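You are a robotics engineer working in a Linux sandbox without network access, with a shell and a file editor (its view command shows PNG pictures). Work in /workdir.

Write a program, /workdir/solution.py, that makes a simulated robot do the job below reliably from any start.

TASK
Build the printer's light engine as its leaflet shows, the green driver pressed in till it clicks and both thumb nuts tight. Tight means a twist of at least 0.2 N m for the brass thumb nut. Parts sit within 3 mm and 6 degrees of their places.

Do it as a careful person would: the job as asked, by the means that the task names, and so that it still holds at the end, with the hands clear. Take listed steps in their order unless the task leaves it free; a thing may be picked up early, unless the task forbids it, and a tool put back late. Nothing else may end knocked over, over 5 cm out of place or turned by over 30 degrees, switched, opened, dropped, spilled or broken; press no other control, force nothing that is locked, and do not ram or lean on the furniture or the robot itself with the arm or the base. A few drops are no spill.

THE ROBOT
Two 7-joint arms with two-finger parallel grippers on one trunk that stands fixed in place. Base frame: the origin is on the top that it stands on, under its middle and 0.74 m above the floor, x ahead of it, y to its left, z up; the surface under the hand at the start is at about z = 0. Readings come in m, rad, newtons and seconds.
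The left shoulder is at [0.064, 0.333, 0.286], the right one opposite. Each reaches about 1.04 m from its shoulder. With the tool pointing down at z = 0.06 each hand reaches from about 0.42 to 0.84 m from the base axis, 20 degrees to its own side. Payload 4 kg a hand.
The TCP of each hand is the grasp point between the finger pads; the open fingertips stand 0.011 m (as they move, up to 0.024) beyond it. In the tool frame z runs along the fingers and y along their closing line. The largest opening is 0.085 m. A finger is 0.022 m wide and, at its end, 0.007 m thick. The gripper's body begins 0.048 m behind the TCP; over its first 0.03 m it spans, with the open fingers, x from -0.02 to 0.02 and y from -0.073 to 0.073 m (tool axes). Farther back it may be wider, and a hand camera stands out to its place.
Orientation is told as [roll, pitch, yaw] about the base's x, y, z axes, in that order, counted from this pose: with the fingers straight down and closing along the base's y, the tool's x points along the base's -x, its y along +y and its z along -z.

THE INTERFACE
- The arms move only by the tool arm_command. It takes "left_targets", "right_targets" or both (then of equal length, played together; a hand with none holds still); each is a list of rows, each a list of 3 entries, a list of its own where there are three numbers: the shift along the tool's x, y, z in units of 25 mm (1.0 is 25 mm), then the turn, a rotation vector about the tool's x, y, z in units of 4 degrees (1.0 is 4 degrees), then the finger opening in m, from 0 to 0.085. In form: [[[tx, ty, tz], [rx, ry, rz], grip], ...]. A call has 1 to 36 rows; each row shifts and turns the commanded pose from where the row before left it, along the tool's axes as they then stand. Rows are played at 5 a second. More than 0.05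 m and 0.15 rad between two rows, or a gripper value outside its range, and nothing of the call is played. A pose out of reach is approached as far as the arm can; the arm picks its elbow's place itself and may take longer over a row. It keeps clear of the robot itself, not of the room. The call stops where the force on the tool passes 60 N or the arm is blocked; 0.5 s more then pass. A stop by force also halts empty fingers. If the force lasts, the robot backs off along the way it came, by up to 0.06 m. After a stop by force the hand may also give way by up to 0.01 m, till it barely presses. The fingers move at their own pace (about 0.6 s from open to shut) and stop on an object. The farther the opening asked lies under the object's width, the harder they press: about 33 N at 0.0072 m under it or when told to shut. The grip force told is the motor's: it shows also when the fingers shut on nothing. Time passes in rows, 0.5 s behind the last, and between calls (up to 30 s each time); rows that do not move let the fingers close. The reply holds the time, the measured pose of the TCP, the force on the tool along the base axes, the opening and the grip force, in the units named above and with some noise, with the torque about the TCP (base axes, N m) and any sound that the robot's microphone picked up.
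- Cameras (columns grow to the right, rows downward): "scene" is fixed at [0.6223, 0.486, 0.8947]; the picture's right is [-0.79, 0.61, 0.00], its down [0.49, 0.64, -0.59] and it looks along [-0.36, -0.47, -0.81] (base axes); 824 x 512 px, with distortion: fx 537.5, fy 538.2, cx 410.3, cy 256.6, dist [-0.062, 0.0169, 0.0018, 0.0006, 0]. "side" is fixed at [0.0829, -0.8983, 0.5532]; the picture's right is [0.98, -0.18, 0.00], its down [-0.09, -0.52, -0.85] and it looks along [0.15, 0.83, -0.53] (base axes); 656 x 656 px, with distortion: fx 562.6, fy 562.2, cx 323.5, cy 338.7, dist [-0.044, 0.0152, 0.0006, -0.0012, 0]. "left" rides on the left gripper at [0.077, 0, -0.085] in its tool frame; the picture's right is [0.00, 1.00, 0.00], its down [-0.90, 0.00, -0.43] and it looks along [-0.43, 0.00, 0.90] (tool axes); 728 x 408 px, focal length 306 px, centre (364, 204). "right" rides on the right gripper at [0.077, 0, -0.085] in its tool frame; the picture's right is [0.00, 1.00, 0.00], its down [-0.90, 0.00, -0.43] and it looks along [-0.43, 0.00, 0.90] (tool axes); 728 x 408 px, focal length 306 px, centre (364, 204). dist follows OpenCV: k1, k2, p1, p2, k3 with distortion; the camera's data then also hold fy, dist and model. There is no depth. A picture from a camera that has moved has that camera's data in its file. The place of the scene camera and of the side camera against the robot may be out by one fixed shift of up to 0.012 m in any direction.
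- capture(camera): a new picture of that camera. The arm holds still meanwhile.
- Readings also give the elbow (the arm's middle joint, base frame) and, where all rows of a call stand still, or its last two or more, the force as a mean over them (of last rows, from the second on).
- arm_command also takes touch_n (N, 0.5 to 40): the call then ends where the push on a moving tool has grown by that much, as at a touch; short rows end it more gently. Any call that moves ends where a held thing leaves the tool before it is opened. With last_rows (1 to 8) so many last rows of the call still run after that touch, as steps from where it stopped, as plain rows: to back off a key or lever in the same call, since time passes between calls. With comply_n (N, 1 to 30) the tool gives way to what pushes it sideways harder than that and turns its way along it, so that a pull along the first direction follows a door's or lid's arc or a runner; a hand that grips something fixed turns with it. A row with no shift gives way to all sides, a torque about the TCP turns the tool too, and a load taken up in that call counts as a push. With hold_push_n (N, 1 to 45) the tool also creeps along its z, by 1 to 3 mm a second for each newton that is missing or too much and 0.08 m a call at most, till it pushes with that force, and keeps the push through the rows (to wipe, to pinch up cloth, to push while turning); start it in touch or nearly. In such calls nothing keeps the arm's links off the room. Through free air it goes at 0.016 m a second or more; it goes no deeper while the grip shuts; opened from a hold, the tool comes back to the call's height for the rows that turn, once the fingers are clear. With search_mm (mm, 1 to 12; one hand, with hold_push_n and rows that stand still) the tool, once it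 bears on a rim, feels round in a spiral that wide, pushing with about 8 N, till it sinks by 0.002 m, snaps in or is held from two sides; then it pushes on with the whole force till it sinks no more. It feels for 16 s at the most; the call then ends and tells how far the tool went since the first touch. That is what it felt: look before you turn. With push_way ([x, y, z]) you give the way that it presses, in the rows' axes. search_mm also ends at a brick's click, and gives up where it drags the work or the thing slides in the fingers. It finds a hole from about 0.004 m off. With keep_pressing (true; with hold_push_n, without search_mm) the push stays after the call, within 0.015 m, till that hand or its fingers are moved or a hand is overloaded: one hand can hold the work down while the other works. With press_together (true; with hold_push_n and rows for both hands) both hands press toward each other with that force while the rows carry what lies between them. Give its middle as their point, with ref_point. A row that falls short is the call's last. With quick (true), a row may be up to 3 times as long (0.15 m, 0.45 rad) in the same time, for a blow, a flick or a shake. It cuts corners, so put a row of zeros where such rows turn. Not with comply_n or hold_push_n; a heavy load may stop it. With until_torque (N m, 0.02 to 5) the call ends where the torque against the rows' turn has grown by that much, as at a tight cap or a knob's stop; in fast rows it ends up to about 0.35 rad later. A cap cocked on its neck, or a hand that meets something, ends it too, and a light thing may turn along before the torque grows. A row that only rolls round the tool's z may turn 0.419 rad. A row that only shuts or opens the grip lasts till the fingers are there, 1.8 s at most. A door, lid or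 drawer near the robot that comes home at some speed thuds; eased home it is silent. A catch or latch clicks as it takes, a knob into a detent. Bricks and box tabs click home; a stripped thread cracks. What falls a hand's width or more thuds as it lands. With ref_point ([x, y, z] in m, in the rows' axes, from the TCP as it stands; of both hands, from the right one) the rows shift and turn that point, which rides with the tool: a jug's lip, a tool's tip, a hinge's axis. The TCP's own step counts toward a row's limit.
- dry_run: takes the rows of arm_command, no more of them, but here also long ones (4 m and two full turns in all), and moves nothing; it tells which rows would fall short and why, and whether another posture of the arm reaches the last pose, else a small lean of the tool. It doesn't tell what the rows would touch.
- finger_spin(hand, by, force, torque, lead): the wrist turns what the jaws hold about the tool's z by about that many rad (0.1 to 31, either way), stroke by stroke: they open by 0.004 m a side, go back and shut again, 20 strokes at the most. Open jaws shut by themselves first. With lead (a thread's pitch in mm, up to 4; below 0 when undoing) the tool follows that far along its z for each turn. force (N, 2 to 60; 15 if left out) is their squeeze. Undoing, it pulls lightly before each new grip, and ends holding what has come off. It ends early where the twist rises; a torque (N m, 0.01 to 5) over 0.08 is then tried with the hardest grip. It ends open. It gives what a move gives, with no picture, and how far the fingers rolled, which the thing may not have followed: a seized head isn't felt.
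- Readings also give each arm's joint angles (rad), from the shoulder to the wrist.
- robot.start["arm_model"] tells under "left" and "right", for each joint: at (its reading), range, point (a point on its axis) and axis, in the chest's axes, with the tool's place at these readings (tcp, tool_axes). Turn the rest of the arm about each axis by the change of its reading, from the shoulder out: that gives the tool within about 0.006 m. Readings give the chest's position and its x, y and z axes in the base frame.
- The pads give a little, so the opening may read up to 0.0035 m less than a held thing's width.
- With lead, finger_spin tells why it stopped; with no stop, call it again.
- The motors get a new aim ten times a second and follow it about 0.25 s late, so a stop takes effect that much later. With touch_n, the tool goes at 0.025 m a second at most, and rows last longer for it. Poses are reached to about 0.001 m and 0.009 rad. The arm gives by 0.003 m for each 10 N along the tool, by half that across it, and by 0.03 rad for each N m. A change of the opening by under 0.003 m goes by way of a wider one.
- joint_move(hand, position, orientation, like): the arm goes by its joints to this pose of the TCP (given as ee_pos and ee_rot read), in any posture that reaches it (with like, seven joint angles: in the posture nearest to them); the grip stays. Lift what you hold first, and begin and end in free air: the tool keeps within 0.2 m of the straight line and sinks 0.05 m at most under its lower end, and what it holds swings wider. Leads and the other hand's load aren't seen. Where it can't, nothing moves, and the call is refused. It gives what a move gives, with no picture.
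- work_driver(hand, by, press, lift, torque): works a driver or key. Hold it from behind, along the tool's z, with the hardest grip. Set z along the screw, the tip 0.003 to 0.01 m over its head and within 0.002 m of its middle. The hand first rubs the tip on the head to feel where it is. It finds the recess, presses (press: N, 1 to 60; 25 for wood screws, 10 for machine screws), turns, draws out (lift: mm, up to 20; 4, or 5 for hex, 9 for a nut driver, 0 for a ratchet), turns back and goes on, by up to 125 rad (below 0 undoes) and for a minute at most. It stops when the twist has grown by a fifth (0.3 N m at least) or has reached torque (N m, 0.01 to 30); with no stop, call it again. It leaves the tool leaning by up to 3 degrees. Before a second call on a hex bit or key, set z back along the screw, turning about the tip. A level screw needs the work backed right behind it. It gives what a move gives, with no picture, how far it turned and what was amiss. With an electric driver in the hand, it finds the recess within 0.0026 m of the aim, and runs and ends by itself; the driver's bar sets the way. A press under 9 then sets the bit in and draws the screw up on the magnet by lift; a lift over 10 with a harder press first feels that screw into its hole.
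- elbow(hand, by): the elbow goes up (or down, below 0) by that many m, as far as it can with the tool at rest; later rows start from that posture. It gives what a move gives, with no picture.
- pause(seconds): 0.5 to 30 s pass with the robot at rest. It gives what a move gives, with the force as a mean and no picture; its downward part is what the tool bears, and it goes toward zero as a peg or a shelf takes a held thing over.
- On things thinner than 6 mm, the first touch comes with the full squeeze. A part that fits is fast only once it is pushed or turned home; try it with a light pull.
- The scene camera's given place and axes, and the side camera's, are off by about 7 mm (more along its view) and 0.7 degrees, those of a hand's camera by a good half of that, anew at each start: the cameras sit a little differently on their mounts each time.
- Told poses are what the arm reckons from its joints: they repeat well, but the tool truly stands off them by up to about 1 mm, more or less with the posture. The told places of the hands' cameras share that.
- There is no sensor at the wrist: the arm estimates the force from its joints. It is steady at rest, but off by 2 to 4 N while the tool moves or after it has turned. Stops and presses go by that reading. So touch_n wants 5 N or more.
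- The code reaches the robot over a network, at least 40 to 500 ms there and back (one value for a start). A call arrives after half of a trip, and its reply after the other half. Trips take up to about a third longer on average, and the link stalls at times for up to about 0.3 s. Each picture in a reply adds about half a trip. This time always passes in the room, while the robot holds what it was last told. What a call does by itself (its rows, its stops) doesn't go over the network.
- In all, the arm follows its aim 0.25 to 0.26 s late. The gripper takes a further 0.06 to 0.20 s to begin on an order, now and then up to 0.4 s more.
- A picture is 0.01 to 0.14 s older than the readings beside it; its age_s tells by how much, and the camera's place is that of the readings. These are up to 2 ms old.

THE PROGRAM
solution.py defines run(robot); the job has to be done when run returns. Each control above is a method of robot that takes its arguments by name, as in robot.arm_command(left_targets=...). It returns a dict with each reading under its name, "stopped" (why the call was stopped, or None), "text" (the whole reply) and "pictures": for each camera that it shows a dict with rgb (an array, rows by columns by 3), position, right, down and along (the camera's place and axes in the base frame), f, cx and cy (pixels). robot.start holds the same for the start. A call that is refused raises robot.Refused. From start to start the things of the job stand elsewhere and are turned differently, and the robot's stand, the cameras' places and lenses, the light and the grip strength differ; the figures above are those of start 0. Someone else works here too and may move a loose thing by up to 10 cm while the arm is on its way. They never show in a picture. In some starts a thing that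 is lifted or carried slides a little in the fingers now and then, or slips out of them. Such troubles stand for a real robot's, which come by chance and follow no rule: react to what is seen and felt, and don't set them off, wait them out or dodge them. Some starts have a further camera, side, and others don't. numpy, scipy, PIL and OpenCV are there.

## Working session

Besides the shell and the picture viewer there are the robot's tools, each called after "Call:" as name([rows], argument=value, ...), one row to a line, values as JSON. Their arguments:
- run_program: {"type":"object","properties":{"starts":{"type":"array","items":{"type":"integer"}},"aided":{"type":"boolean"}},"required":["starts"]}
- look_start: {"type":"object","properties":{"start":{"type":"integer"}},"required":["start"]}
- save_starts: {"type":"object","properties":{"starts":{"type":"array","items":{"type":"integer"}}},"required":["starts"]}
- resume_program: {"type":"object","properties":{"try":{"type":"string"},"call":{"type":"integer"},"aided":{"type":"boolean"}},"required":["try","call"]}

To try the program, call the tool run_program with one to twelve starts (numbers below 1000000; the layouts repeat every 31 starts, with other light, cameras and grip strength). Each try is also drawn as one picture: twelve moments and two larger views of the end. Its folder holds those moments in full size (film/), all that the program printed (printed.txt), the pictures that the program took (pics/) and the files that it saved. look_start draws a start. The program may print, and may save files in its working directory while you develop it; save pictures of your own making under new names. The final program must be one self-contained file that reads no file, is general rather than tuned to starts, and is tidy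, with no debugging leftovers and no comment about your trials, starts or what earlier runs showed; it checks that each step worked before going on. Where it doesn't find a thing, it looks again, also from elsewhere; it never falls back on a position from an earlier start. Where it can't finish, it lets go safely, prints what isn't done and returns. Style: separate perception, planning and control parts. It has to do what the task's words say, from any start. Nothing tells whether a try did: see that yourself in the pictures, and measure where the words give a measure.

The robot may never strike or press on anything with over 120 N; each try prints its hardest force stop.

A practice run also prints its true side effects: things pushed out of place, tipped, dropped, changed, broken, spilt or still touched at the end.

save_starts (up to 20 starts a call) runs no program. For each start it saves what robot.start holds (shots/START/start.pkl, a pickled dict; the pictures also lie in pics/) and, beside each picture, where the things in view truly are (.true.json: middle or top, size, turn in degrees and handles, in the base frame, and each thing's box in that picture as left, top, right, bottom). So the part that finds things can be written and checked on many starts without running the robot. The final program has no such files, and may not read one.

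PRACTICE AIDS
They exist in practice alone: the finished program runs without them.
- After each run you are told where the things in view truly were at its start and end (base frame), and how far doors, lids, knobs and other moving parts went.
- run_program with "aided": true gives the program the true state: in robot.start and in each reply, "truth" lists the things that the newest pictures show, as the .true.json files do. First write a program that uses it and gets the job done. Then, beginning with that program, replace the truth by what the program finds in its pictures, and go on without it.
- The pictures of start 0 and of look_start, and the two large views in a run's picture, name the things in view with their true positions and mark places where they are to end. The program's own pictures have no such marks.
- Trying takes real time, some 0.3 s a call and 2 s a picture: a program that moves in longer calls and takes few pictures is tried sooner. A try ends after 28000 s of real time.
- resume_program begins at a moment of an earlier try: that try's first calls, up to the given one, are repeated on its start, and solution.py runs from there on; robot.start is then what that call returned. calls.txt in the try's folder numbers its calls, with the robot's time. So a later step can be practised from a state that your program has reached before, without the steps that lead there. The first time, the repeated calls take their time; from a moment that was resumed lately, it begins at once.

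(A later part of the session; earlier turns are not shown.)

```bash
cd /workdir && cat src/26_scene.py src/28_track.py
```

```text
@dataclasses.dataclass(eq=False)
class Thing:
    kind: Kind
    place: np.ndarray
    seat: np.ndarray = None    # its pose on the heat sink, once it sits there
    fell: bool = False         # whether it may lie another way up than it seems to
    leans: bool = False        # whether it lies on or against other things

    def move_to(self, found):
        """Takes over a pose that a picture shows, but stays the same way round."""
        self.leans = self.leans and distance(found, self.place) < 0.012
        turn = 0 if self.kind.round else wrap(heading(found) - heading(self.place), 2 * np.pi / self.kind.sides)
        self.place = found if self.leans else pose(*found[:2, 3], 0, heading(self.place) + turn)


class Scene:
    """The things of the job, where they were last seen, and the terrain round them."""

    def __init__(self, start):
        free = [(x, y, 0) for x in (-0.2, 0.1) for y in (-0.395, 0.395)]
        free += [picture["position"] for picture in start["pictures"].values()]
        free += [start[hand + point] for hand in HANDS for point in ("_ee_pos", "_elbow")]
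        self.terrain = Terrain(free)
        self.things = []
        self.vacant = []        # things that weren't where they had seemed to be
        self.last_poses = {}    # by kind: the last known pose of one that has gone missing
        self.slips = {}         # and, if it slipped, how far the hand had come by then

    @property
    def sink(self):
        return self.of(SINK)[0]

    @property
    def seated(self):
        return [thing for thing in self.things if thing.seat is not None]

    def of(self, kind):
        return [thing for thing in self.things if thing.kind.part is kind]

    def loose(self, kind):
        return [thing for thing in self.of(kind) if thing.seat is None]

    def in_seat(self, kind, seat):
        return next((thing for thing in self.seated
                     if thing.kind is kind and distance(thing.seat, seat) < 0.01), None)

    def lacking(self, kind):
        return max(len(kind.seats), 1) - len(self.of(kind))

    def solids(self, *left_out):
        return [(thing.kind.shape, thing.place) for thing in self.things if thing not in left_out]

    def gap(self, points):
        """How near the points come to the known things."""
        return min(shape.distance(apply(inverse(place), points)).min() for shape, place in self.solids())

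    def could_bear(self, thing):
        """Whether a new thing would touch known ones, without being inside them or the table."""
        points = apply(thing.place, thing.kind.shape.points)
        return (points[:, 2].min() > -5 * MM and -7 * MM < self.gap(points) < 0.015
                and self.gap(apply(thing.place, [(0, 0, thing.kind.middle)])) > MM)

    def times_disproved(self, thing):
        return sum(gone.kind is thing.kind and distance(gone.place, thing.place) < 0.01 for gone in self.vacant)

    def settle(self):
        self.terrain.settle(self.solids() + [(ROBOT_FEET, np.eye(4))])

    def lose(self, thing):
        self.things.remove(thing)
        self.vacant.append(thing)
        if not (thing.fell or thing.leans):
            self.last_poses[thing.kind] = thing.place
        self.settle()

    def landing_spots(self, kind):
        """Where a missing part may have come down, the likeliest first."""
        if kind not in self.last_poses:
            return []
        start, end = self.last_poses[kind][:2, 3], self.slips.get(kind, self.last_poses[kind])[:2, 3]
        spots = [sink.place[:2, 3] for sink in self.of(SINK)]
        for spot in np.linspace(end, start, 8):
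            if all(np.linalg.norm(spot - other) > 0.12 for other in spots):
                spots.append(spot)
        return sorted(spots, key=lambda spot: np.linalg.norm(spot - end))

    def take_in(self, thing):
        """Adds a thing that has been found.

        Where its looks don't tell which end is its top, it has tipped away from where it stood.
        """
        before = self.last_poses.get(thing.kind.righted)
        if before is not None and not thing.kind.round:
            shift = (inverse(before) @ thing.place)[1, 3]
            thing.place = max((thing.place @ turn for turn in turns_round(thing.kind.sides)),
                              key=lambda place: shift * (inverse(before) @ place)[1, 0])
        self.things.append(thing)
        if thing.kind is SINK:
            self.move_sink(thing.place)

    def move_sink(self, place):
        self.sink.place = place
        for thing in self.things:
            if thing.seat is not None:
                thing.place = place @ thing.seat


class Survey:
    """Gathers the things that the scene lacks from pictures taken high over the table."""

    def __init__(self, scene, after_mishap=False):
        self.scene, self.after_mishap = scene, after_mishap
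        self.kinds = sorted(filter(scene.lacking, (SINK,) + STEPS), key=lambda kind: -kind.shape.radius)
        self.sought = self.kinds + [kind for kind in FALLEN if after_mishap and kind.part in self.kinds]
        self.views, self.sightings = [], []

    def add(self, view):
        terrain = self.scene.terrain
        terrain.add(view)
        self.scene.settle()
        cells = np.c_[terrain.grid.reshape(-1, 2), np.zeros(terrain.height.size)]
        cells = cells[view.overlooks(cells) & view.shows(view.table, cells), :2]
        if len(cells) > 80:
            self.views.append(view)
            for kind in self.sought:
                self.sightings += sightings_in(view, kind, cells.min(axis=0), cells.max(axis=0), self.scene.solids())

    def add_till_sure(self, views):
        for view in views:
            self.add(view)
            if self.is_sure():
                return True
        return False

    def calibrate(self, open_views):
        """Finds how the cameras sit, given a view of each with its fingers fully open."""
        self._aim([view.camera for view in open_views])
        for view in open_views:
            find_pads(view)
        self._aim([view.camera for view in open_views])

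    def _aim(self, cameras):
        aim_cameras(cameras, [group for _, group in self.groups(0.02)])
        for sighting in self.sightings:
            sighting.place = sighting.place_if((0, 0, 0))

    def groups(self, within=0.006):
        """The things found, each with its sightings."""
        found, solids = [], self.scene.solids(*self.scene.seated)
        for kind in self.kinds:
            alike = [one for one in self.sightings if one.kind.part is kind]
            groups = [sorted((other for other in alike
                              if other.kind is one.kind and distance(other.place, one.place) < within),
                             key=lambda other: -other.sureness) for one in alike]
            wanted = len(found) + self.scene.lacking(kind)
            for group in sorted(groups, key=self.weight, reverse=True):
                thing = Thing(group[0].kind, group[0].place, fell=self.after_mishap)
                if (len(found) < wanted and self.weight(group) > 0.06
                        and not overlaps(thing.kind, thing.place, solids)
                        and self.scene.terrain.surrounds(thing.kind.shape, thing.place)):
                    found.append((thing, group))
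                    solids.append((thing.kind.shape, thing.place))
        return found

    def is_sure(self):
        """Whether all that is lacking has been seen well."""
        sure = [group for _, group in self.groups() if self.weight(group) > 0.15]
        return len(sure) == sum(map(self.scene.lacking, self.kinds))

    def conclude(self):
        for thing, _ in self.groups():
            self.scene.take_in(thing)
        self.scene.settle()

    def weight(self, group):
        """The evidence of these sightings, less that of the pictures that lack one."""
        middle = raised(group[0].place, group[0].kind.top)[:3, 3]
        missed = {view for view in self.views if view.overlooks(middle)} - {one.view for one in group}
        evidence = sum(one.sureness ** 4 for one in group) - 0.035 * len(missed)
        before = self.scene.last_poses.get(group[0].kind.part)
        far = before is not None and distance(before, group[0].place) > 0.5
        return evidence / (1 + far + 2 * self.scene.times_disproved(group[0]))


def find_near(view, kind, place, hiders, within):
    """The best pose for an upright thing that may be a little off, and how well it suits the picture."""
    steps = np.linspace(-within, within, 13)
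    shifts = best_shifts(view, kind.shape, place, lattice(steps, steps, [0]), 2, hiders)
    return best_fit(fit([view], kind.shape, twist(shift) @ place, on_table(kind, within / 2), hiders)
                    for shift in [(0, 0, 0), *shifts])


def find_again(view, scene, thing, load=()):
    """Where a thing stands on the table now, or None. Someone may have moved it."""
    kind, others = thing.kind, scene.solids(thing)
    hiders = others + list(load)
    place, agreed = find_near(view, kind, thing.place, hiders, 6 * MM)
    sureness = agreed * (1 if kind is SINK else max(colour_match(view, kind, place, hiders), 0.7))
    if sureness < 0.7:
        loose = scene.solids(thing, *scene.seated)
        for other in sightings_in(view, kind, place[:2, 3] - 0.12, place[:2, 3] + 0.12, hiders):
            if other.sureness > sureness + 0.1 and not overlaps(kind, other.place, loose):
                place, sureness = other.place, other.sureness
    return place if sureness > 0.3 else None


def way_up(view, scene, thing):
    """The sighting that best explains a close view of a thing that has fallen."""
    return max((Sighting(view, kind, thing.place, scene.solids(thing)) for kind in ways_up(thing.kind.part)),
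               key=lambda sighting: sighting.explained * (1.1 if sighting.kind is thing.kind else 1))


def leaning_guesses(view, scene, kind, spot):
    """Rough poses near a spot at which something like this kind may lie on or against known things."""
    for level in (0.01, 0.035, 0.06):
        places = likely_places(view, kind, spot - 0.15, spot + 0.15, 10, scene.solids(), level)
        beside = [place for place in places
                  if 2 * MM < scene.gap(apply(place, [(0, 0, kind.middle)])) < kind.shape.radius]
        for place in beside[:4]:
            yield best_turns(view, kind, place, scene.solids())[0] if kind.righted else place


def find_leaning(views, scene, part, spot):
    """The part as it lies on or against other things near this spot, or None."""
    solids, best = scene.solids(), (None, 0.33)
    for first, kind in itertools.product(views[:2], ways_up(part)):
        ordered = sorted(views, key=lambda view: view is not first)
        spread = [5 * MM] * 3 + [0.15, 0.15, 0 if kind.round else 0.15]
        for guess in leaning_guesses(first, scene, kind, spot):
            place, agreed = best_fit(fit(views, kind.shape, start, spread, solids, (6, 4, 3, 2, 1.5))
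                                     for start in best_leans(ordered, kind, guess, solids))
            thing = Thing(kind, place, leans=True)
            colour = np.mean([colour_match(view, kind, place, solids) for view in views])
            share = np.mean([Trace(view, kind.shape, place, solids, 1).share for view in views])
            doubt = 1 + 0.2 * tilt(place) ** 2 + 0.3 * scene.times_disproved(thing)
            if scene.could_bear(thing):
                best = best_fit([best, (thing, agreed * colour * min(share / 0.8, 1) / doubt)])
    return best[0]


def find_held(view, kind, held, may_swing):
    """The pose, in the tool frame, of the part between the fingers. It may have slid or swung."""
    def fit_from(guess, skew):
        def sights_at(change):
            return [(view, kind.shape, view.tool @ twist(change[:3], change[3:]) @ guess, [])]

        sights = sights_at(align(sights_at, (MM, 0.5 * MM, MM, skew, 3 * skew, skew), (4, 3, 2, 1.5)))
        return inverse(view.tool) @ sights[0][2], agreement(sights)

    def swung_by(angle, reach):
        swung = view.tool @ twist(turn=(0, angle * DEG, 0)) @ held
        slides = lattice(np.arange(-reach, reach + 1), [0], np.arange(-6, 15)) * MM @ view.tool[:3, :3].T
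        return inverse(view.tool) @ twist(best_shifts(view, kind.shape, swung, slides, 1)[0]) @ swung

    best, agreed = fit_from(held, 0.003)
    for enough, swings, reach, skew in ((0.7, range(-16, 17, 4), 12, 0.003), (0.45, range(-80, 81, 5), 45, 0.03)):
        if may_swing and agreed < enough:
            other, suits = best_fit(fit_from(swung_by(swing, reach), skew) for swing in swings)
            if suits > agreed + 0.16:
                best, agreed = other, suits
    return best


def is_seated(view, scene, thing, goal):
    """Whether the picture shows the thing at its goal."""
    spread = [2 * MM] * 3 + [0.03, 0.03, 0 if thing.kind.round else 0.03]
    place, agreed = fit([view], thing.kind.shape, goal, spread, scene.solids(thing))
    seen, wanted = (apply(frame, (0, 0, thing.kind.top)) - view.pose[:3, 3] for frame in (place, goal))
    aside = np.linalg.norm(np.cross(seen, unit(wanted)))
    return agreed > 0.35 and aside < 3 * MM and angle_between(place, goal) < 6 * DEG
```

```bash
cd /workdir && cat src/32_room.py src/34_plan.py src/40_arm.py
```

```text
LIFT = 0.115         # how high a part is lifted before it is carried
NEAR = 0.04          # how far over a part the hand has a last look
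PICK_SLACK = 0.011   # how much wider than a part the fingers come down
LEAVE_SLACK = 0.006  # and how much wider they leave it


@functools.lru_cache(maxsize=None)
def hand_balls(opening):
    """Balls, in the tool frame, that fill the two fingers' ends, and the rest of the hand."""
    tip, half = fingertip(opening), opening / 2
    fingers = []
    body = [beads((0, 0, -0.1), (0, 0, -0.27), 0.047), [(-0.04, 0, -0.11, 0.028), (0, 0, -0.31, 0.07)],
            beads((0.08, -0.012, -0.1), (0.08, 0.012, -0.1), 0.026),
            beads((0.055, -0.025, -0.16), (0.055, 0.025, -0.16), 0.03)]
    for side in (-1, 1):
        pad, back = side * (half + 0.0037), side * (half + 0.009)
        fingers += [beads((-0.0075, pad, tip - up), (0.0075, pad, tip - up), 0.0037)[::2]
                    for up in (0.0035, 0.012, 0.024)]
        fingers.append(beads((0, back, tip - 0.01), (0, back, tip - 0.04), 0.007))
        body.append(beads((0, side * (half + 0.016), tip - 0.054), (0, side * 0.05, -0.085), 0.018))
    return np.vstack(fingers), np.vstack(body)


class Room:
    """All that one arm has to keep clear of."""

    POLE = beads((0, 0, 0.11), (-0.26, 0, 1.1), 0.026)

    def __init__(self, chain, terrain, solids, other_arm):
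        self.chain, self.terrain, self.solids = chain, terrain, solids
        self.robot = np.vstack([self.POLE, other_arm])

    def gap_to_things(self, balls):
        gap = 0.05
        for shape, place in self.solids:
            local = apply(inverse(place), balls[:, :3])
            if (np.linalg.norm(local, axis=1) - balls[:, 3]).min() < shape.radius + gap:
                gap = min(gap, (shape.distance(local) - balls[:, 3]).min())
        return gap

    def gaps(self, joints, opening, load=None):
        """How near the arm, less its fingers' ends, is to the robot, known things, walls and unknown things."""
        inner, forearm = self.chain.limbs(joints)
        body = hand_balls(opening)[1]
        hand = moved_balls(self.chain.tool(joints), body if load is None else np.vstack([body, load]))
        balls = np.vstack([hand, forearm])
        centres, radii = balls[:, :3], balls[:, 3]
        return (min(ball_gap(hand, inner), ball_gap(balls, self.robot), *(ROBOT_FEET.distance(centres) - radii)),
                min(self.gap_to_things(hand), *(centres[:, 2] - radii)),
                (self.terrain.wall_distance(centres) - radii).min() + 0.01,
                (self.terrain.distance(centres) - radii).min())

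    def above(self, tool):
        """The pose from which the hand comes down to this one: straight over it, if it reaches there."""
        inward = unit((self.chain.shoulder - tool[:3, 3]) * (1, 1, 0))
        for back in (0, 0.02, 0.04, 0.06):
            above = twist(back * inward) @ raised(tool, LIFT)
            if self.chain.posture(twist(-0.005 * inward) @ above) is not None:
                return above
        return raised(tool, LIFT)

    def strain(self, tool, opening, from_above=True):
        """How tight it is for the hand at this pose: 0 in the open, inf if it can't be there."""
        if self.chain.posture(tool) is None:
            return np.inf
        way = [tool, raised(tool, NEAR), self.above(tool)] if from_above else [tool]
        postures = [self.chain.posture(step) for step in way]
        if any(joints is None for joints in postures):
            return np.inf
        ends = moved_balls(tool, hand_balls(opening)[0])
        fingers = self.gap_to_things(np.vstack([ends + (0, 0, up, 0) for up in (0, 0.01, 0.02)]))
        gaps = np.min([self.gaps(joints, opening) for joints in postures], axis=0)
        known, unknown = gaps[:3].min(), gaps[3]
        if min(fingers, *(ends[:, 2] - ends[:, 3])) < -0.5 * MM or known < 3 * MM or unknown < -0.06:
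            return np.inf
        spare = np.abs(np.array(postures)[:, :, None] - self.chain.limits).min()
        lacks = (4 - fingers / MM) / 2, (0.03 - known) / 0.007, (0.02 - unknown) / 0.012, (0.15 - spare) / 0.12
        return (np.maximum(lacks, 0) ** 2).sum()

    def route(self, start, goal, opening, load=None):
        """The postures to go by, or None where no way is clear."""
        fingers = hand_balls(opening)[0]
        load = fingers if load is None else np.vstack([fingers, load])
        ends = [self.gaps(joints, opening, load) for joints in (start, goal)]
        wanted = np.minimum(np.min(ends, axis=0) - 0.004, (0.03, 0.03, 0.03, 0.02))
        ways = [[start] + first + last[::-1] + [goal]
                for first in self._ways_out(start) for last in self._ways_out(goal)]
        allowed = np.r_[0.7 * np.maximum([*wanted[:2], abs(wanted[2])], 0.005), 0.03]
        best, least_lack = None, 1
        for way in sorted(ways, key=lambda way: np.abs(np.diff(way, axis=0)).sum() + len(way)):
            lack = 0
            for joints in np.vstack([joint_steps(*leg, 0.07) for leg in zip(way, way[1:])]):
                lack = max(lack, *((wanted - self.gaps(joints, opening, load)) / allowed))
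                if lack >= least_lack:
                    break
            if lack < 0.1:
                return way[1:]
            if lack < least_lack:
                best, least_lack = way[1:], lack
        return best

    def _ways_out(self, joints):
        """Ways from a posture up into free air."""
        tool = self.chain.tool(joints)
        inward = unit((self.chain.shoulder - tool[:3, 3]) * (1, 1, 0))
        upright = np.r_[joints[0], 0.1 * np.sign(joints[1]), joints[2], 1.3, 0, 1.6, joints[6]]
        ways = [[], [upright]]
        for back, height in itertools.product((0, 0.1, -0.1), (0.2, 0.34)):
            above = self.chain.posture(twist(back * inward) @ raised(tool, max(height - tool[2, 3], 0.03)))
            if above is not None:
                ways += [[above], [above, upright]] if height > 0.3 else [[above]]
        return ways


def ball_gap(these, those):
    return (distance_matrix(these[:, :3], those[:, :3]) - these[:, 3:] - those[:, 3]).min()


def joint_steps(start, end, step):
    """Postures evenly spread after the start up to the end. The last joint counts for less."""
    span = np.abs((end - start) * (1, 1, 1, 1, 0.6, 0.6, 0.2)).max()
    return np.linspace(start, end, int(span / step) + 2)[1:]


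LOOKOUTS = [(-50, 0.42, 0), (-20, 0.42, 30), (30, 0.38, 30), (35, 0.28, 0), (85, 0.28, 15)]
FURTHER_LOOKOUTS = [(120, 0.3, 20), (85, 0.45, 20), (55, 0.5, 25), (10, 0.55, 30), (-22, 0.64, 30),
                    (-50, 0.6, 25), (-10, 0.3, 0)]


def lookouts(chain, table):
    """Postures from which the camera overlooks the table.

    Each entry gives the bearing away from the other arm, the distance and the outward lean.
    """
    for bearing, distance, lean in table:
        foot = pose(*chain.shoulder[:2], 0, bearing * DEG * np.sign(chain.shoulder[1]))
        joints = chain.posture(foot @ pose(distance, 0, 0.36, np.pi) @ leaning(lean * DEG))
        if joints is not None:
            yield joints


def close_lookouts(room, spot):
    """Postures from which the camera looks at a spot closely: from either side and from above."""
    rows = [[pose(*spot) @ turn @ pose(0.035, side, 0.18) @ TOOL_DOWN for side in (0.09, -0.09, 0)]
            for turn in turns_round(8)]
    return max(([room.chain.posture(tool) for tool in row if room.strain(tool, 0.085, from_above=False) < 8]
                for row in rows), key=len)


def leaning(angle):
    """The tool pointing down, then leant so that its fingers point toward the camera's side."""
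    return twist(turn=(0, angle, 0)) @ TOOL_DOWN


def parking(joints):
    """The posture in which an arm is out of the other's way."""
    return np.r_[0.25, 0, 0, 0.45, 0, 1.5, np.clip(joints[6], -1.5, 1.5)]


def arm_balls(chain, joints):
    return np.vstack(chain.limbs(joints) + (moved_balls(chain.tool(joints), np.vstack(hand_balls(0.085))),))


TO_SEAT, ASIDE, UPRIGHT = "into its seat", "to a handier spot", "back on its feet"


@dataclasses.dataclass(eq=False)
class Grip:
    frame: np.ndarray    # the tool's pose in the part's frame
    width: float
    lean: float
    cost: float


@dataclasses.dataclass
class Stance:
    """How a hand stands to a thing, or to the place that the thing goes to."""

    cost: float
    turn: np.ndarray = None    # from that pose to the pose that the thing has in the grip
    opening: float = None


@dataclasses.dataclass
class Transfer:
    """One hand takes a thing to a goal."""

    cost: float
    hand: str = None
    thing: Thing = None
    grip: Grip = None
    taking: Stance = None
    goal: np.ndarray = None
    purpose: str = None


def cheaper(*options):
    return min(options, key=lambda option: option.cost)


@functools.lru_cache(maxsize=None)
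def grips(kind):
    """The grips on this kind of part, the plainest first."""
    found = []
    leans = [0, 12, -12, 24, -24, 34, -34, 44] + ([-40, -46, 50, 56, 62] if kind.righted else [])
    for rank, (turn, width, tip, offset) in enumerate(kind.holds):
        for lean in np.array(leans) * DEG:
            ends = pose(offset * MM, 0, tip * MM + 0.011 * abs(np.sin(lean)), turn * DEG)
            cost = 1.5 * (rank > 0) + (lean / 0.2) ** 2 * (1.4 if lean < 0 else 1)
            found.append(Grip(ends @ leaning(lean) @ pose(z=-fingertip(width * MM)), width * MM, lean,
                              cost / 4 if kind.righted else cost))
    return sorted(found, key=lambda grip: grip.cost)


def serves(grip, kind, purpose):
    """Whether a grip can serve this purpose at all."""
    if purpose == UPRIGHT:
        return (inverse(kind.lying) @ grip.frame)[2, 2] < -0.45
    return not (kind is NUT and purpose == TO_SEAT and grip.lean)


def alike_turns(kind):
    return turns_round(1 if kind.righted and not kind.round else kind.sides)


def free_stroke(room, tool):
    """How far the hand can screw a nut on from this pose in one stroke, and how tight that is."""
    stroke, strain = 0, 0
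    for angle in np.arange(0.4, 2.9, 0.4):
        here = room.strain(tool @ pose(yaw=angle), 0.04, from_above=False)
        if here > (8 if stroke > 0.6 else 30):
            break
        stroke, strain = angle - 0.2, max(strain, here)
    return stroke, strain / 2 + (2.6 / stroke if stroke > 0.5 else np.inf)


def wrist_cost(room, tool):
    joints = room.chain.posture(tool)
    return 0.5 if joints is None else 0.05 * joints[6] ** 2


def taking_stance(room, kind, grip, place):
    """The best way to take a thing. If need be the fingers come down askew and turn it as they shut."""
    best = Stance(np.inf)
    between = pose(apply(grip.frame, (0, 0, fingertip(grip.width)))[0])
    for skew in np.array([0, 20, -20, 38, -38] if kind.shape.radius > 1.8 * grip.width else [0]) * DEG:
        opening = round((grip.width + 0.022 * abs(np.sin(skew))) / np.cos(skew) + PICK_SLACK, 4)
        for alike in alike_turns(kind):
            turn = alike @ between @ pose(yaw=skew) @ inverse(between)
            tool = place @ turn @ grip.frame
            cost = 25 * abs(skew) + (tool[2, 1] / 0.15) ** 2 + 8 * tilt(place) * (1 + tool[2, 2])
            if skew and room.gap_to_things(moved_balls(place @ turn, outline_balls(kind))) < 2 * MM:
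                cost += 25
            if cost < best.cost:
                cost += room.strain(tool, opening)
                best = cheaper(best, Stance(cost + wrist_cost(room, tool), turn, opening))
    return best


def putting_stance(room, kind, grip, place, purpose):
    best, opening = Stance(np.inf), grip.width + LEAVE_SLACK
    screwing = kind is NUT and purpose == TO_SEAT
    turns = [turn @ inverse(kind.lying) for turn in turns_round(18)] if purpose == UPRIGHT else alike_turns(kind)
    for turn in turns:
        tool = place @ turn @ grip.frame
        cost = room.strain(tool, opening)
        if screwing and cost < best.cost:
            cost += free_stroke(room, tool)[1]
        best = cheaper(best, Stance(cost + wrist_cost(room, tool @ pose(yaw=1.3 * screwing)), turn, opening))
    return best


def outline_balls(kind):
    return np.pad(kind.shape.points[::9], ((0, 0), (0, 1)))


class Planner:
    """Chooses the hand, the grip and the turns for the next step, given each hand's room."""

    DETOUR = 6

    def __init__(self, scene, rooms, busy_hand, failed):
        self.scene, self.rooms, self.busy_hand, self.failed = scene, rooms, busy_hand, failed
        self.known = {}

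    def _once(self, method, hand, thing, grip, place, *more):
        key = method, hand, thing, grip, place.tobytes(), more
            self.known[key] = method(self.rooms(hand, thing), thing.kind, grip, place, *more)

    def _transfer(self, thing, source, goals, purpose, limit):
        """The best transfer, or one of infinite cost where none costs less than the limit."""
        best = Transfer(np.inf)
        for grip, hand in itertools.product(grips(thing.kind), HANDS):
            cost = grip.cost * (1 if purpose == TO_SEAT else 0.5) + 0.5 * (hand != self.busy_hand)
            cost += 3 * sum((one.thing, one.hand, one.grip) == (thing, hand, grip) for one in self.failed) ** 2
            if cost >= limit or not serves(grip, thing.kind, purpose):
                continue
            taking = self._once(taking_stance, hand, thing, grip, source)
            for rank, goal in enumerate(goals):
                total = cost + taking.cost + 0.3 * rank
                if total < limit:
                    total += self._once(putting_stance, hand, thing, grip, goal, purpose).cost
                if total < limit:
                    best, limit = Transfer(total, hand, thing, grip, taking, goal, purpose), total
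        return best

    def _first_leg(self, things, goals, purpose):
        """The next transfer that brings one of the things to a goal, if need be by way of the table."""
        best = Transfer(np.inf)
        for thing in things:
            best = cheaper(best, self._transfer(thing, thing.place, goals, purpose, best.cost))
        limit = best.cost - self.DETOUR
        for thing in things if limit > 1 else ():
            for spot in itertools.islice(self._free_spots(thing), 16 if thing.kind.round else 48):
                second = self._transfer(thing, spot, goals, purpose, limit)
                first = self._transfer(thing, thing.place, [spot], ASIDE, max(0, min(limit, 1e3) - second.cost))
                if first.cost + second.cost < limit:
                    best = dataclasses.replace(first, cost=first.cost + second.cost + self.DETOUR)
                    limit = first.cost + second.cost - 0.5
        return best

    def toward(self, things, seat):
        """The next transfer on the way of one of the things to the seat.

        Those that lie on other things go first, then those that stand.
        """
        things = [thing for thing in things if thing.leans] or things
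        best = self._first_leg([thing for thing in things if not thing.kind.righted], [seat], TO_SEAT)
        for thing in things:
            if best.hand is None and thing.kind.righted:
                step = 5 if thing.kind.round else 40
                spots = list(itertools.islice(self._free_spots(thing), 0, 12 * step, step))
                best = self._first_leg([thing], spots, UPRIGHT)
        return best

    def resting_spot(self, transfer):
        """Where the hand best sets its thing down again, if the transfer can't be finished."""
        def cost(spot):
            away = distance(spot, thing.place)
            return putting_stance(room, thing.kind, transfer.grip, spot, ASIDE).cost + 5 * away + 30 * (away < 0.1)

        thing, room = transfer.thing, self.rooms(transfer.hand)
        return min([flattened(thing.place), *itertools.islice(self._free_spots(thing), 0, 75, 3)], key=cost)

    def tightening(self, nut):
        """The hand and the stance for screwing on a nut that sits on its stud."""
        stances = {hand: putting_stance(self.rooms(hand, nut), NUT, grips(NUT)[0], nut.place, TO_SEAT)
                   for hand in HANDS}
        hand = min(HANDS, key=lambda hand: stances[hand].cost + (hand != self.busy_hand))
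        return hand, stances[hand]

    def _free_spots(self, thing):
        """Poses on bare table with room round them, the handiest first."""
        terrain, others = self.scene.terrain, self.scene.solids(thing)
        middle = (np.mean([one.place[:2, 3] for one in [thing] + self.scene.of(SINK)], axis=0) + (0.4, 0)) / 2
        cells = terrain.grid[::4, ::4][terrain.height[::4, ::4] == 0]
        cells = cells[ROBOT_FEET.distance(np.pad(cells, ((0, 0), (0, 1)))) > 0.06 + thing.kind.shape.radius]
        for one in self.failed:
            cells = cells[np.linalg.norm(cells - one.goal[:2, 3], axis=1) > 0.05]
        outline = thing.kind.shape.points[::5] * (1, 1, 0)
        for x, y in cells[np.argsort(np.linalg.norm(cells - middle, axis=1))]:
            for yaw in (0,) if thing.kind.round else np.arange(8 if thing.kind.righted else 4) * np.pi / 4:
                ground = apply(pose(x, y, 0, yaw), outline)
                if (terrain.distance(ground).min() > 0.04
                        and all(shape.distance(apply(inverse(place), ground)).min() > 0.025
                                for shape, place in others if distance(place, pose(x, y)) < 0.3)
                        and not overlaps(thing.kind, pose(x, y, 0, yaw), others)):
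                    yield pose(x, y, 0, yaw)


# =============================================================================
# CONTROL
# =============================================================================

class Trouble(Exception):
    """A step did not work."""


class Stuck(Exception):
    """The job can't be finished."""


class Arm:
    """One arm with its gripper and camera."""

    def __init__(self, robot, hand):
        self.robot, self.hand = robot, hand
        self.chain, self.camera = Chain(robot.start, hand), Camera(robot.start, hand)
        self.opening = 0.085
        self.snaps = 0
        self.tool = self.joints = self.width = None
        self._note(robot.start)

    def _note(self, reply):
        self.tool = told_tool(reply, self.hand)
        self.joints = np.array(reply[self.hand + "_joint angles"])
        self.width = reply[self.hand + "_grip_width"]
        self.snaps += "snap" in reply["text"]
        return reply

    def _call(self, control, **arguments):
        try:
            return self._note(control(**arguments))
        except self.robot.Refused as refusal:
            raise Trouble(f"the robot refused a move ({refusal})") from refusal

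    def view(self, reply):
        return View(self.camera, reply["pictures"][self.hand], self.width)

    def look(self):
        view = self.view(self.robot.capture(camera=self.hand))
        self.tool = view.tool
        return view

    def follow(self, route):
        """Goes through the postures, and comes to rest."""
        for posture in route:
            for joints in joint_steps(self.joints, posture, 1.1):
                self._swing(joints)
        self._call(self.robot.pause, seconds=0.5)

    def _swing(self, joints):
        """Goes to the posture by the joints or, where that is refused, the same way by rows."""
        aim = self.chain.tool(joints)
        angles = Rotation.from_matrix((aim @ TOOL_DOWN)[:3, :3]).as_euler("xyz")
        try:
            stopped = self._note(self.robot.joint_move(hand=self.hand, position=aim[:3, 3].tolist(),
                                                       orientation=angles.tolist(), like=joints.tolist()))["stopped"]
        except self.robot.Refused:
            for between in joint_steps(self.joints, joints, 0.2):
                self.move(self.chain.tool(between))
        else:
            if stopped:
                raise Trouble(f"the arm stopped on its way ({stopped})")

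    def _rows(self, start, goal, step):
        """The rows of a straight way."""
        change = inverse(start) @ goal
        shift, turn = change[:3, 3].round(7), turn_of(change).round(7)
        turn_step = 0.14 if shift.any() or turn[:2].any() else 0.4
        count = min(int(max(np.linalg.norm(shift) / step, np.linalg.norm(turn) / turn_step)) + 1, 24)
        return [[(apply(twist(turn=-turn * i / count), shift) / count / 0.025).tolist(),
                 (turn / count / (4 * DEG)).tolist(), self.opening] for i in range(count)]

    def _play(self, way, step, **options):
        """Plays the rows that lead through these poses."""
        rows = [row for start, goal in zip([self.tool] + way, way) for row in self._rows(start, goal, step)]
        return self._call(self.robot.arm_command, **{self.hand + "_targets": rows}, **options)

    def move(self, goal, step=0.02, by_way_of=()):
        """Goes straight through free air."""
        for way in ([*by_way_of, goal, goal], [goal, goal]):
            stopped = self._play(way, step)["stopped"]
            if stopped:
                raise Trouble(f"the hand stopped on its way ({stopped})")
            if distance(self.tool, goal) < 8 * MM:
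                return
        raise Trouble("the hand doesn't reach where it has to")

    def roll_back(self, goal):
        self.move(goal, by_way_of=[self.tool @ pose(yaw=heading(inverse(self.tool) @ goal))])

    def feel(self, goal, step=2 * MM, by_way_of=()):
        """Goes slowly toward the goal, and stops at a touch."""
        self._play([*by_way_of, goal], step, touch_n=10)

    def press(self, force, rows, **options):
        """Presses straight down."""
        down = (-self.tool[2, :3]).tolist()
        self._play([self.tool] * rows, MM, hold_push_n=force, push_way=down, **options)

    def set_fingers(self, opening):
        self.opening = float(np.clip(opening, 0, 0.085))
        self._play([self.tool], MM)

    def holds(self, width):
        """Whether the fingers are shut on something this wide."""
        return self.opening < width and self.width > MM and abs(self.width - width) < 4 * MM

    def spin(self, angle, torque):
        """Screws the nut between the fingers on. Tells how far they rolled and whether it's tight."""
        reply = self._call(self.robot.finger_spin, hand=self.hand, by=angle, force=15, torque=torque, lead=1)
        self.opening = self.width
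        tight = "torque asked for" in (reply["stopped"] or "")
        if reply["stopped"] and not tight:
            raise Trouble(f"the nut didn't turn ({reply['stopped']})")
        return reply["fingers rolled"], tight
```

```bash
cd /workdir && cat dev/pics.py; cat dev/show.sh; cat dev/brief.sh; python3 dev/pics.py 0.6 021s32:111,114,117 021s38:74,77,80; cat dev/x10.py; cat dev/wrap.py
```

```text
from lib import *
ims=[];sc=float(sys.argv[1])
for a in sys.argv[2:]:
    r,ns=a.split(':');R=Rec(r.replace('s','_start'))
    for n in ns.split(','):
        o=n.endswith('o');n=int(n.strip('o'));n=min(k for k in R.looks if k>=n);v=R.view(n)
        if o:
            S=R.scene(n,False);so=S.solids()+([(v.held[0].shape,v.tool@find_held(v,*v.held,True))] if v.held else [])
            im=draw([(v,a,b,[x for x in so if x[1] is not b]) for a,b in so if distance(b,v.tool)<.35],max(sc,1),label=f'{r}:{n}');ims.append(im if sc>=1 else cv2.resize(im,None,fx=sc,fy=sc,interpolation=cv2.INTER_AREA))
        else:ims.append(bgr(v,sc,f'{r}:{n}'))
pack(ims,'a',1480)
#!/bin/bash
# show.sh run from to
awk -v a=$2 -v b=$3 '/^[0-9]/{n=$1} n>=a&&n<=b' /workdir/runs/$1/log.txt | grep -v " look \| pause " | sed 's/arm_comma//;s/the force on the tool changed.*/TOUCH/;s/ ([0-9.]*s)$//;s/  */ /g;s/\[ /[/g;s/ \]/]/g' | cut -c1-${4:-130}
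#!/bin/bash
# brief.sh run pattern nth lines
f=/workdir/runs/$1/log.txt; n=$(grep -n "$2" $f | sed -n ${3}p | cut -d: -f1)
sed -n "$n,\$p" $f | grep -v " pause \|joint_mov\|arm_comma  " | sed 's/arm_comma//;s/ ([0-9.]*s)$//;s/  */ /g;s/\[ /[/g;s/ \]/]/g;s/the force on the tool changed.*/TOUCH/;s/__init__ //' | cut -c1-140 | tr '\n' '~' | sed 's/look \(left\|right\)~//g' | tr '~' '\n' | grep -v "is_sure False \[\]" | head -$4

_CAP = 2400
def _mishaps(robot):
    rng = np.random.default_rng(int(robot.start['pictures']['left']['rgb'].sum()) // 1000)
    todo = {k for k, p in zip(STEPS, (.25, .35, .8, .35, .35, .35, .5)) if rng.random() < p}
    extra = {['swing', 'sink', 'back'][rng.integers(3)]}
    print('EXP', [k.name.split()[-1] for k in STEPS if k in todo], extra)
    over, grasp, seated = Carry._bring_over, Carry._grasp, _G['is_seated']
    def bring(c, goal, purpose):
        r = over(c, goal, purpose)
        if purpose == TO_SEAT and c.kind in todo and (c.kind is not LENS or rng.random() < .5):
            todo.discard(c.kind); back = unit((c.thing.place - c.arm.tool)[:3, 3] * (1, 1, 0))
            c.arm.move(twist(back * rng.uniform(0, .07)) @ c.arm.tool); print('DROP', c.kind.name); _log('    DROP !!!!!'); c.arm.set_fingers(c.grip.width + .012); c.arm.set_fingers(c.grip.width + .012)
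        return r
    def gr(c, tool, held):
        if 'swing' in extra and c.kind in (BAR, HOLDER) and c.thing.seat is None and not c.thing.leans:
            tip = tool @ pose(z=fingertip(c.grip.width)); room = c.crew.room(c.arm.hand, c.thing)
            t2 = raised(tip @ twist(turn=(0, 42 * DEG, 0)) @ inverse(tip) @ tool, .008)
            if room.strain(t2, c.arm.opening) < 15:
                extra.clear(); c.arm.move(raised(t2, NEAR)); rise = c.crew.rise
                c.crew.rise = lambda t: (c.arm.move(raised(t2, .1)), c.arm.move(room.above(tool)))
                try: return grasp(c, t2, held)
                finally: del c.crew.rise
        return grasp(c, tool, held)
    def st(v, s, t, g):
        r = seated(v, s, t, g)
        if 'sink' in extra and rng.random() < .3:
            extra.clear(); a = rng.uniform(0, 6.3); s.move_sink(s.sink.place @ pose(.07 * np.cos(a), .07 * np.sin(a), 0, .05)); _log('    SINK SHIFT !!!!!')
        if 'back' in extra and rng.random() < .25 and not t.kind.proud: return False
        return r
    Carry._bring_over, Carry._grasp, _G['is_seated'] = bring, gr, st
    _run(robot)
_EXP['all'] = _mishaps


# ---- dev logging ----
import pickle, time, traceback, sys
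np.set_printoptions(precision=3, suppress=True, linewidth=250)
_LOG = open('log.txt', 'w', buffering=1); _REC = open('rec.pkl', 'wb'); _S = dict(n=0, t=0, b=None, c=None, truth=[])
_CAP = 1750; _T0 = time.time(); _EXP = {}
def _six(T): return np.r_[T[:3, 3] / MM, turn_of(T) / DEG].round(1)
def _log(*a): print(*a, file=_LOG)
def _rec(*a): pickle.dump(a, _REC); _REC.flush()
def _kn(k): return k.name + (str(FALLEN.index(k)) if k.righted else '')
def _state():
    b, c = _S['b'], _S['c']
    return dict(things=[(_kn(t.kind), t.place, t.seat) for t in b.scene.things], cams={h: (a.camera.error, a.camera.offset) for h, a in b.crew.arms.items()},
                held=None if c is None or c.held is None else (_kn(c.kind), c.held))
class _Spy:
    def __init__(s, r): s._r = r; s.start = r.start; s.Refused = r.Refused
    def __getattr__(s, name):
        f = getattr(s._r, name)
        def g(**k):
            h = k.get('hand') or k.get('camera') or ('left' if 'left_targets' in k else 'right' if 'right_targets' in k else _S['b'].crew.arm.hand)
            if _S['t'] > _CAP or time.time() - _T0 > 2.3 * _CAP: raise RuntimeError('cap')
            try: r = f(**k)
            except s.Refused as e: _log('REFUSED', name, e); raise
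            _S['n'] += 1
            if name == 'capture':
                _S['truth'] = r.get('truth', [])
                _rec('look', _S['n'], h, _S['b'].crew.arms[h].width if h in HANDS else 0, {a: b for a, b in r['pictures'][h].items() if a != 'rgb'}, _state(), _S['truth']); _log(_S['n'], 'look', h)
            elif name != 'dry_run':
                _S['t'] = r['time_s']
                ex = [l for l in r['text'].split('\n') if not l.startswith(('left_', 'right_', 'time_s', 'chest', 'stopped')) and 'joints allow' not in l]
                _log(_S['n'], r['time_s'], h[0], name[:9], ','.join(a[:5] for a in k if a in ('touch_n', 'hold_push_n', 'search_mm')), (np.array(r[h + '_ee_pos']) / MM).round(1), 'F', r[h + '_ft_force'], 'w', r[h + '_grip_width'], 'g', r[h + '_grasp_force'],
                     *(['q', np.round(r[h + '_joint angles'], 2)] if name in ('pause', 'finger_spin') else []), (r['stopped'] or '')[:110], ex or '')
            return r
        return g
def _spy(owner, name, show):
    f = owner[name] if isinstance(owner, dict) else getattr(owner, name)
    def g(*a, **k):
        t = time.process_time(); r = f(*a, **k)
        try: m = show(r, *a, **k)
        except Exception as e: m = 'spy error %r' % e
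        if m is not None: _log('   ', name, m, '(%.1fs)' % (time.process_time() - t))
        return r
    if isinstance(owner, dict): owner[name] = g
    else: setattr(owner, name, g)
def _true(kind, P):
    key = kind.name.split()[-1]
    T = [t for t in _S['truth'] if key == t['name'].split()[-1] or key == 'driver' and key in t['name']]
    if not T: return ''
    t = min(T, key=lambda t: np.linalg.norm(t['centre'] - P[:3, 3])); c = apply(P, (0, 0, t['size'][2] / 2))
    return 'TRUE d%s yaw%.0f tilt%s' % (((t['centre'] - c) / MM).round(1), 0 if kind.round else wrap(t['yaw'] - heading(P) / DEG, 180), t['tilt'])
_G = globals()
_spy(_G, 'find_near', lambda r, v, k, P, *a: '%s %s a%.2f c%.2f %s' % (k.name, _six(inverse(P) @ r[0]), r[1], colour_match(v, k, r[0], a[0]), _true(k, r[0])))
_spy(_G, 'find_again', lambda r, v, s, t, *a: 'NONE' if r is None else 'MOVED %s' % _six(inverse(t.place) @ r) if distance(r, t.place) > .008 else None)
_spy(_G, 'find_held', lambda r, v, k, h, *a: '%s a%.2f %s' % (_six(r @ _S['c'].grip.frame), agreement([(v, k.shape, v.tool @ r, [])]), _true(k, v.tool @ r)))
def _seated(r, v, s, t, g):
    P, a = fit([v], t.kind.shape, g, [2 * MM] * 3 + [.03, .03, 0 if t.kind.round else .03], s.solids(t)); return '%s %s %s a%.2f %s' % (t.kind.name, r, _six(inverse(g) @ P), a, _true(t.kind, g))
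_spy(_G, 'is_seated', _seated)
_spy(_G, 'find_leaning', lambda r, V, s, k, spot: '%s n%d ' % (spot, len(V)) + ('NOTHING' if r is None else '%s %s tilt%.0f a%.2f %s' % (_kn(r.kind), _six(r.place), tilt(r.place) / DEG, agreement([(v, r.kind.shape, r.place, s.solids()) for v in V]), _true(r.kind, r.place))))
_spy(Planner, 'toward', lambda r, *a: 'NO PLAN' if r.hand is None else '===== %s %s cost %.1f lean %.0f w%.0f op%.0f %s from %s' % (_kn(r.thing.kind), r.hand, r.cost, r.grip.lean / DEG, r.grip.width / MM, r.taking.opening / MM, r.purpose.split()[-1], _six(r.thing.place)))
_spy(Carry, '__init__', lambda r, c, *a: _S.update(c=c))
_spy(Builder, '__init__', lambda r, b, *a: _S.update(b=b))
_spy(Carry, '_height_over', lambda r, c, g: _six(inverse(g) @ c.arm.tool @ c.held))
for _m in ('survey', 'search'): _spy(Crew, _m, lambda r, c, *a, **k: (_rec('survey', _S['n'], c.scene.terrain.height, _state()), len(c.scene.things))[1])
_spy(Survey, 'is_sure', lambda r, s: '%s %s' % (r, [(_kn(t.kind).split()[-1], len(g), round(float(s.weight(g)), 2)) for t, g in s.groups()]))
_spy(Trouble, '__init__', lambda r, e, *a: '!!!!! %s' % (a,))
_run = run
def run(robot):
    t = time.time(); _rec('start', robot.start)
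    try: _EXP.get(tuple(np.round(robot.start['left_ee_pos'], 3)), _EXP.get('all', _run))(_Spy(robot))
    except Exception: print(traceback.format_exc()[-700:]); _log(traceback.format_exc())
    print('calls', _S['n'], 'sim', _S['t'], 'real %.0f cpu %.0f' % (time.time() - t, time.process_time()))
```

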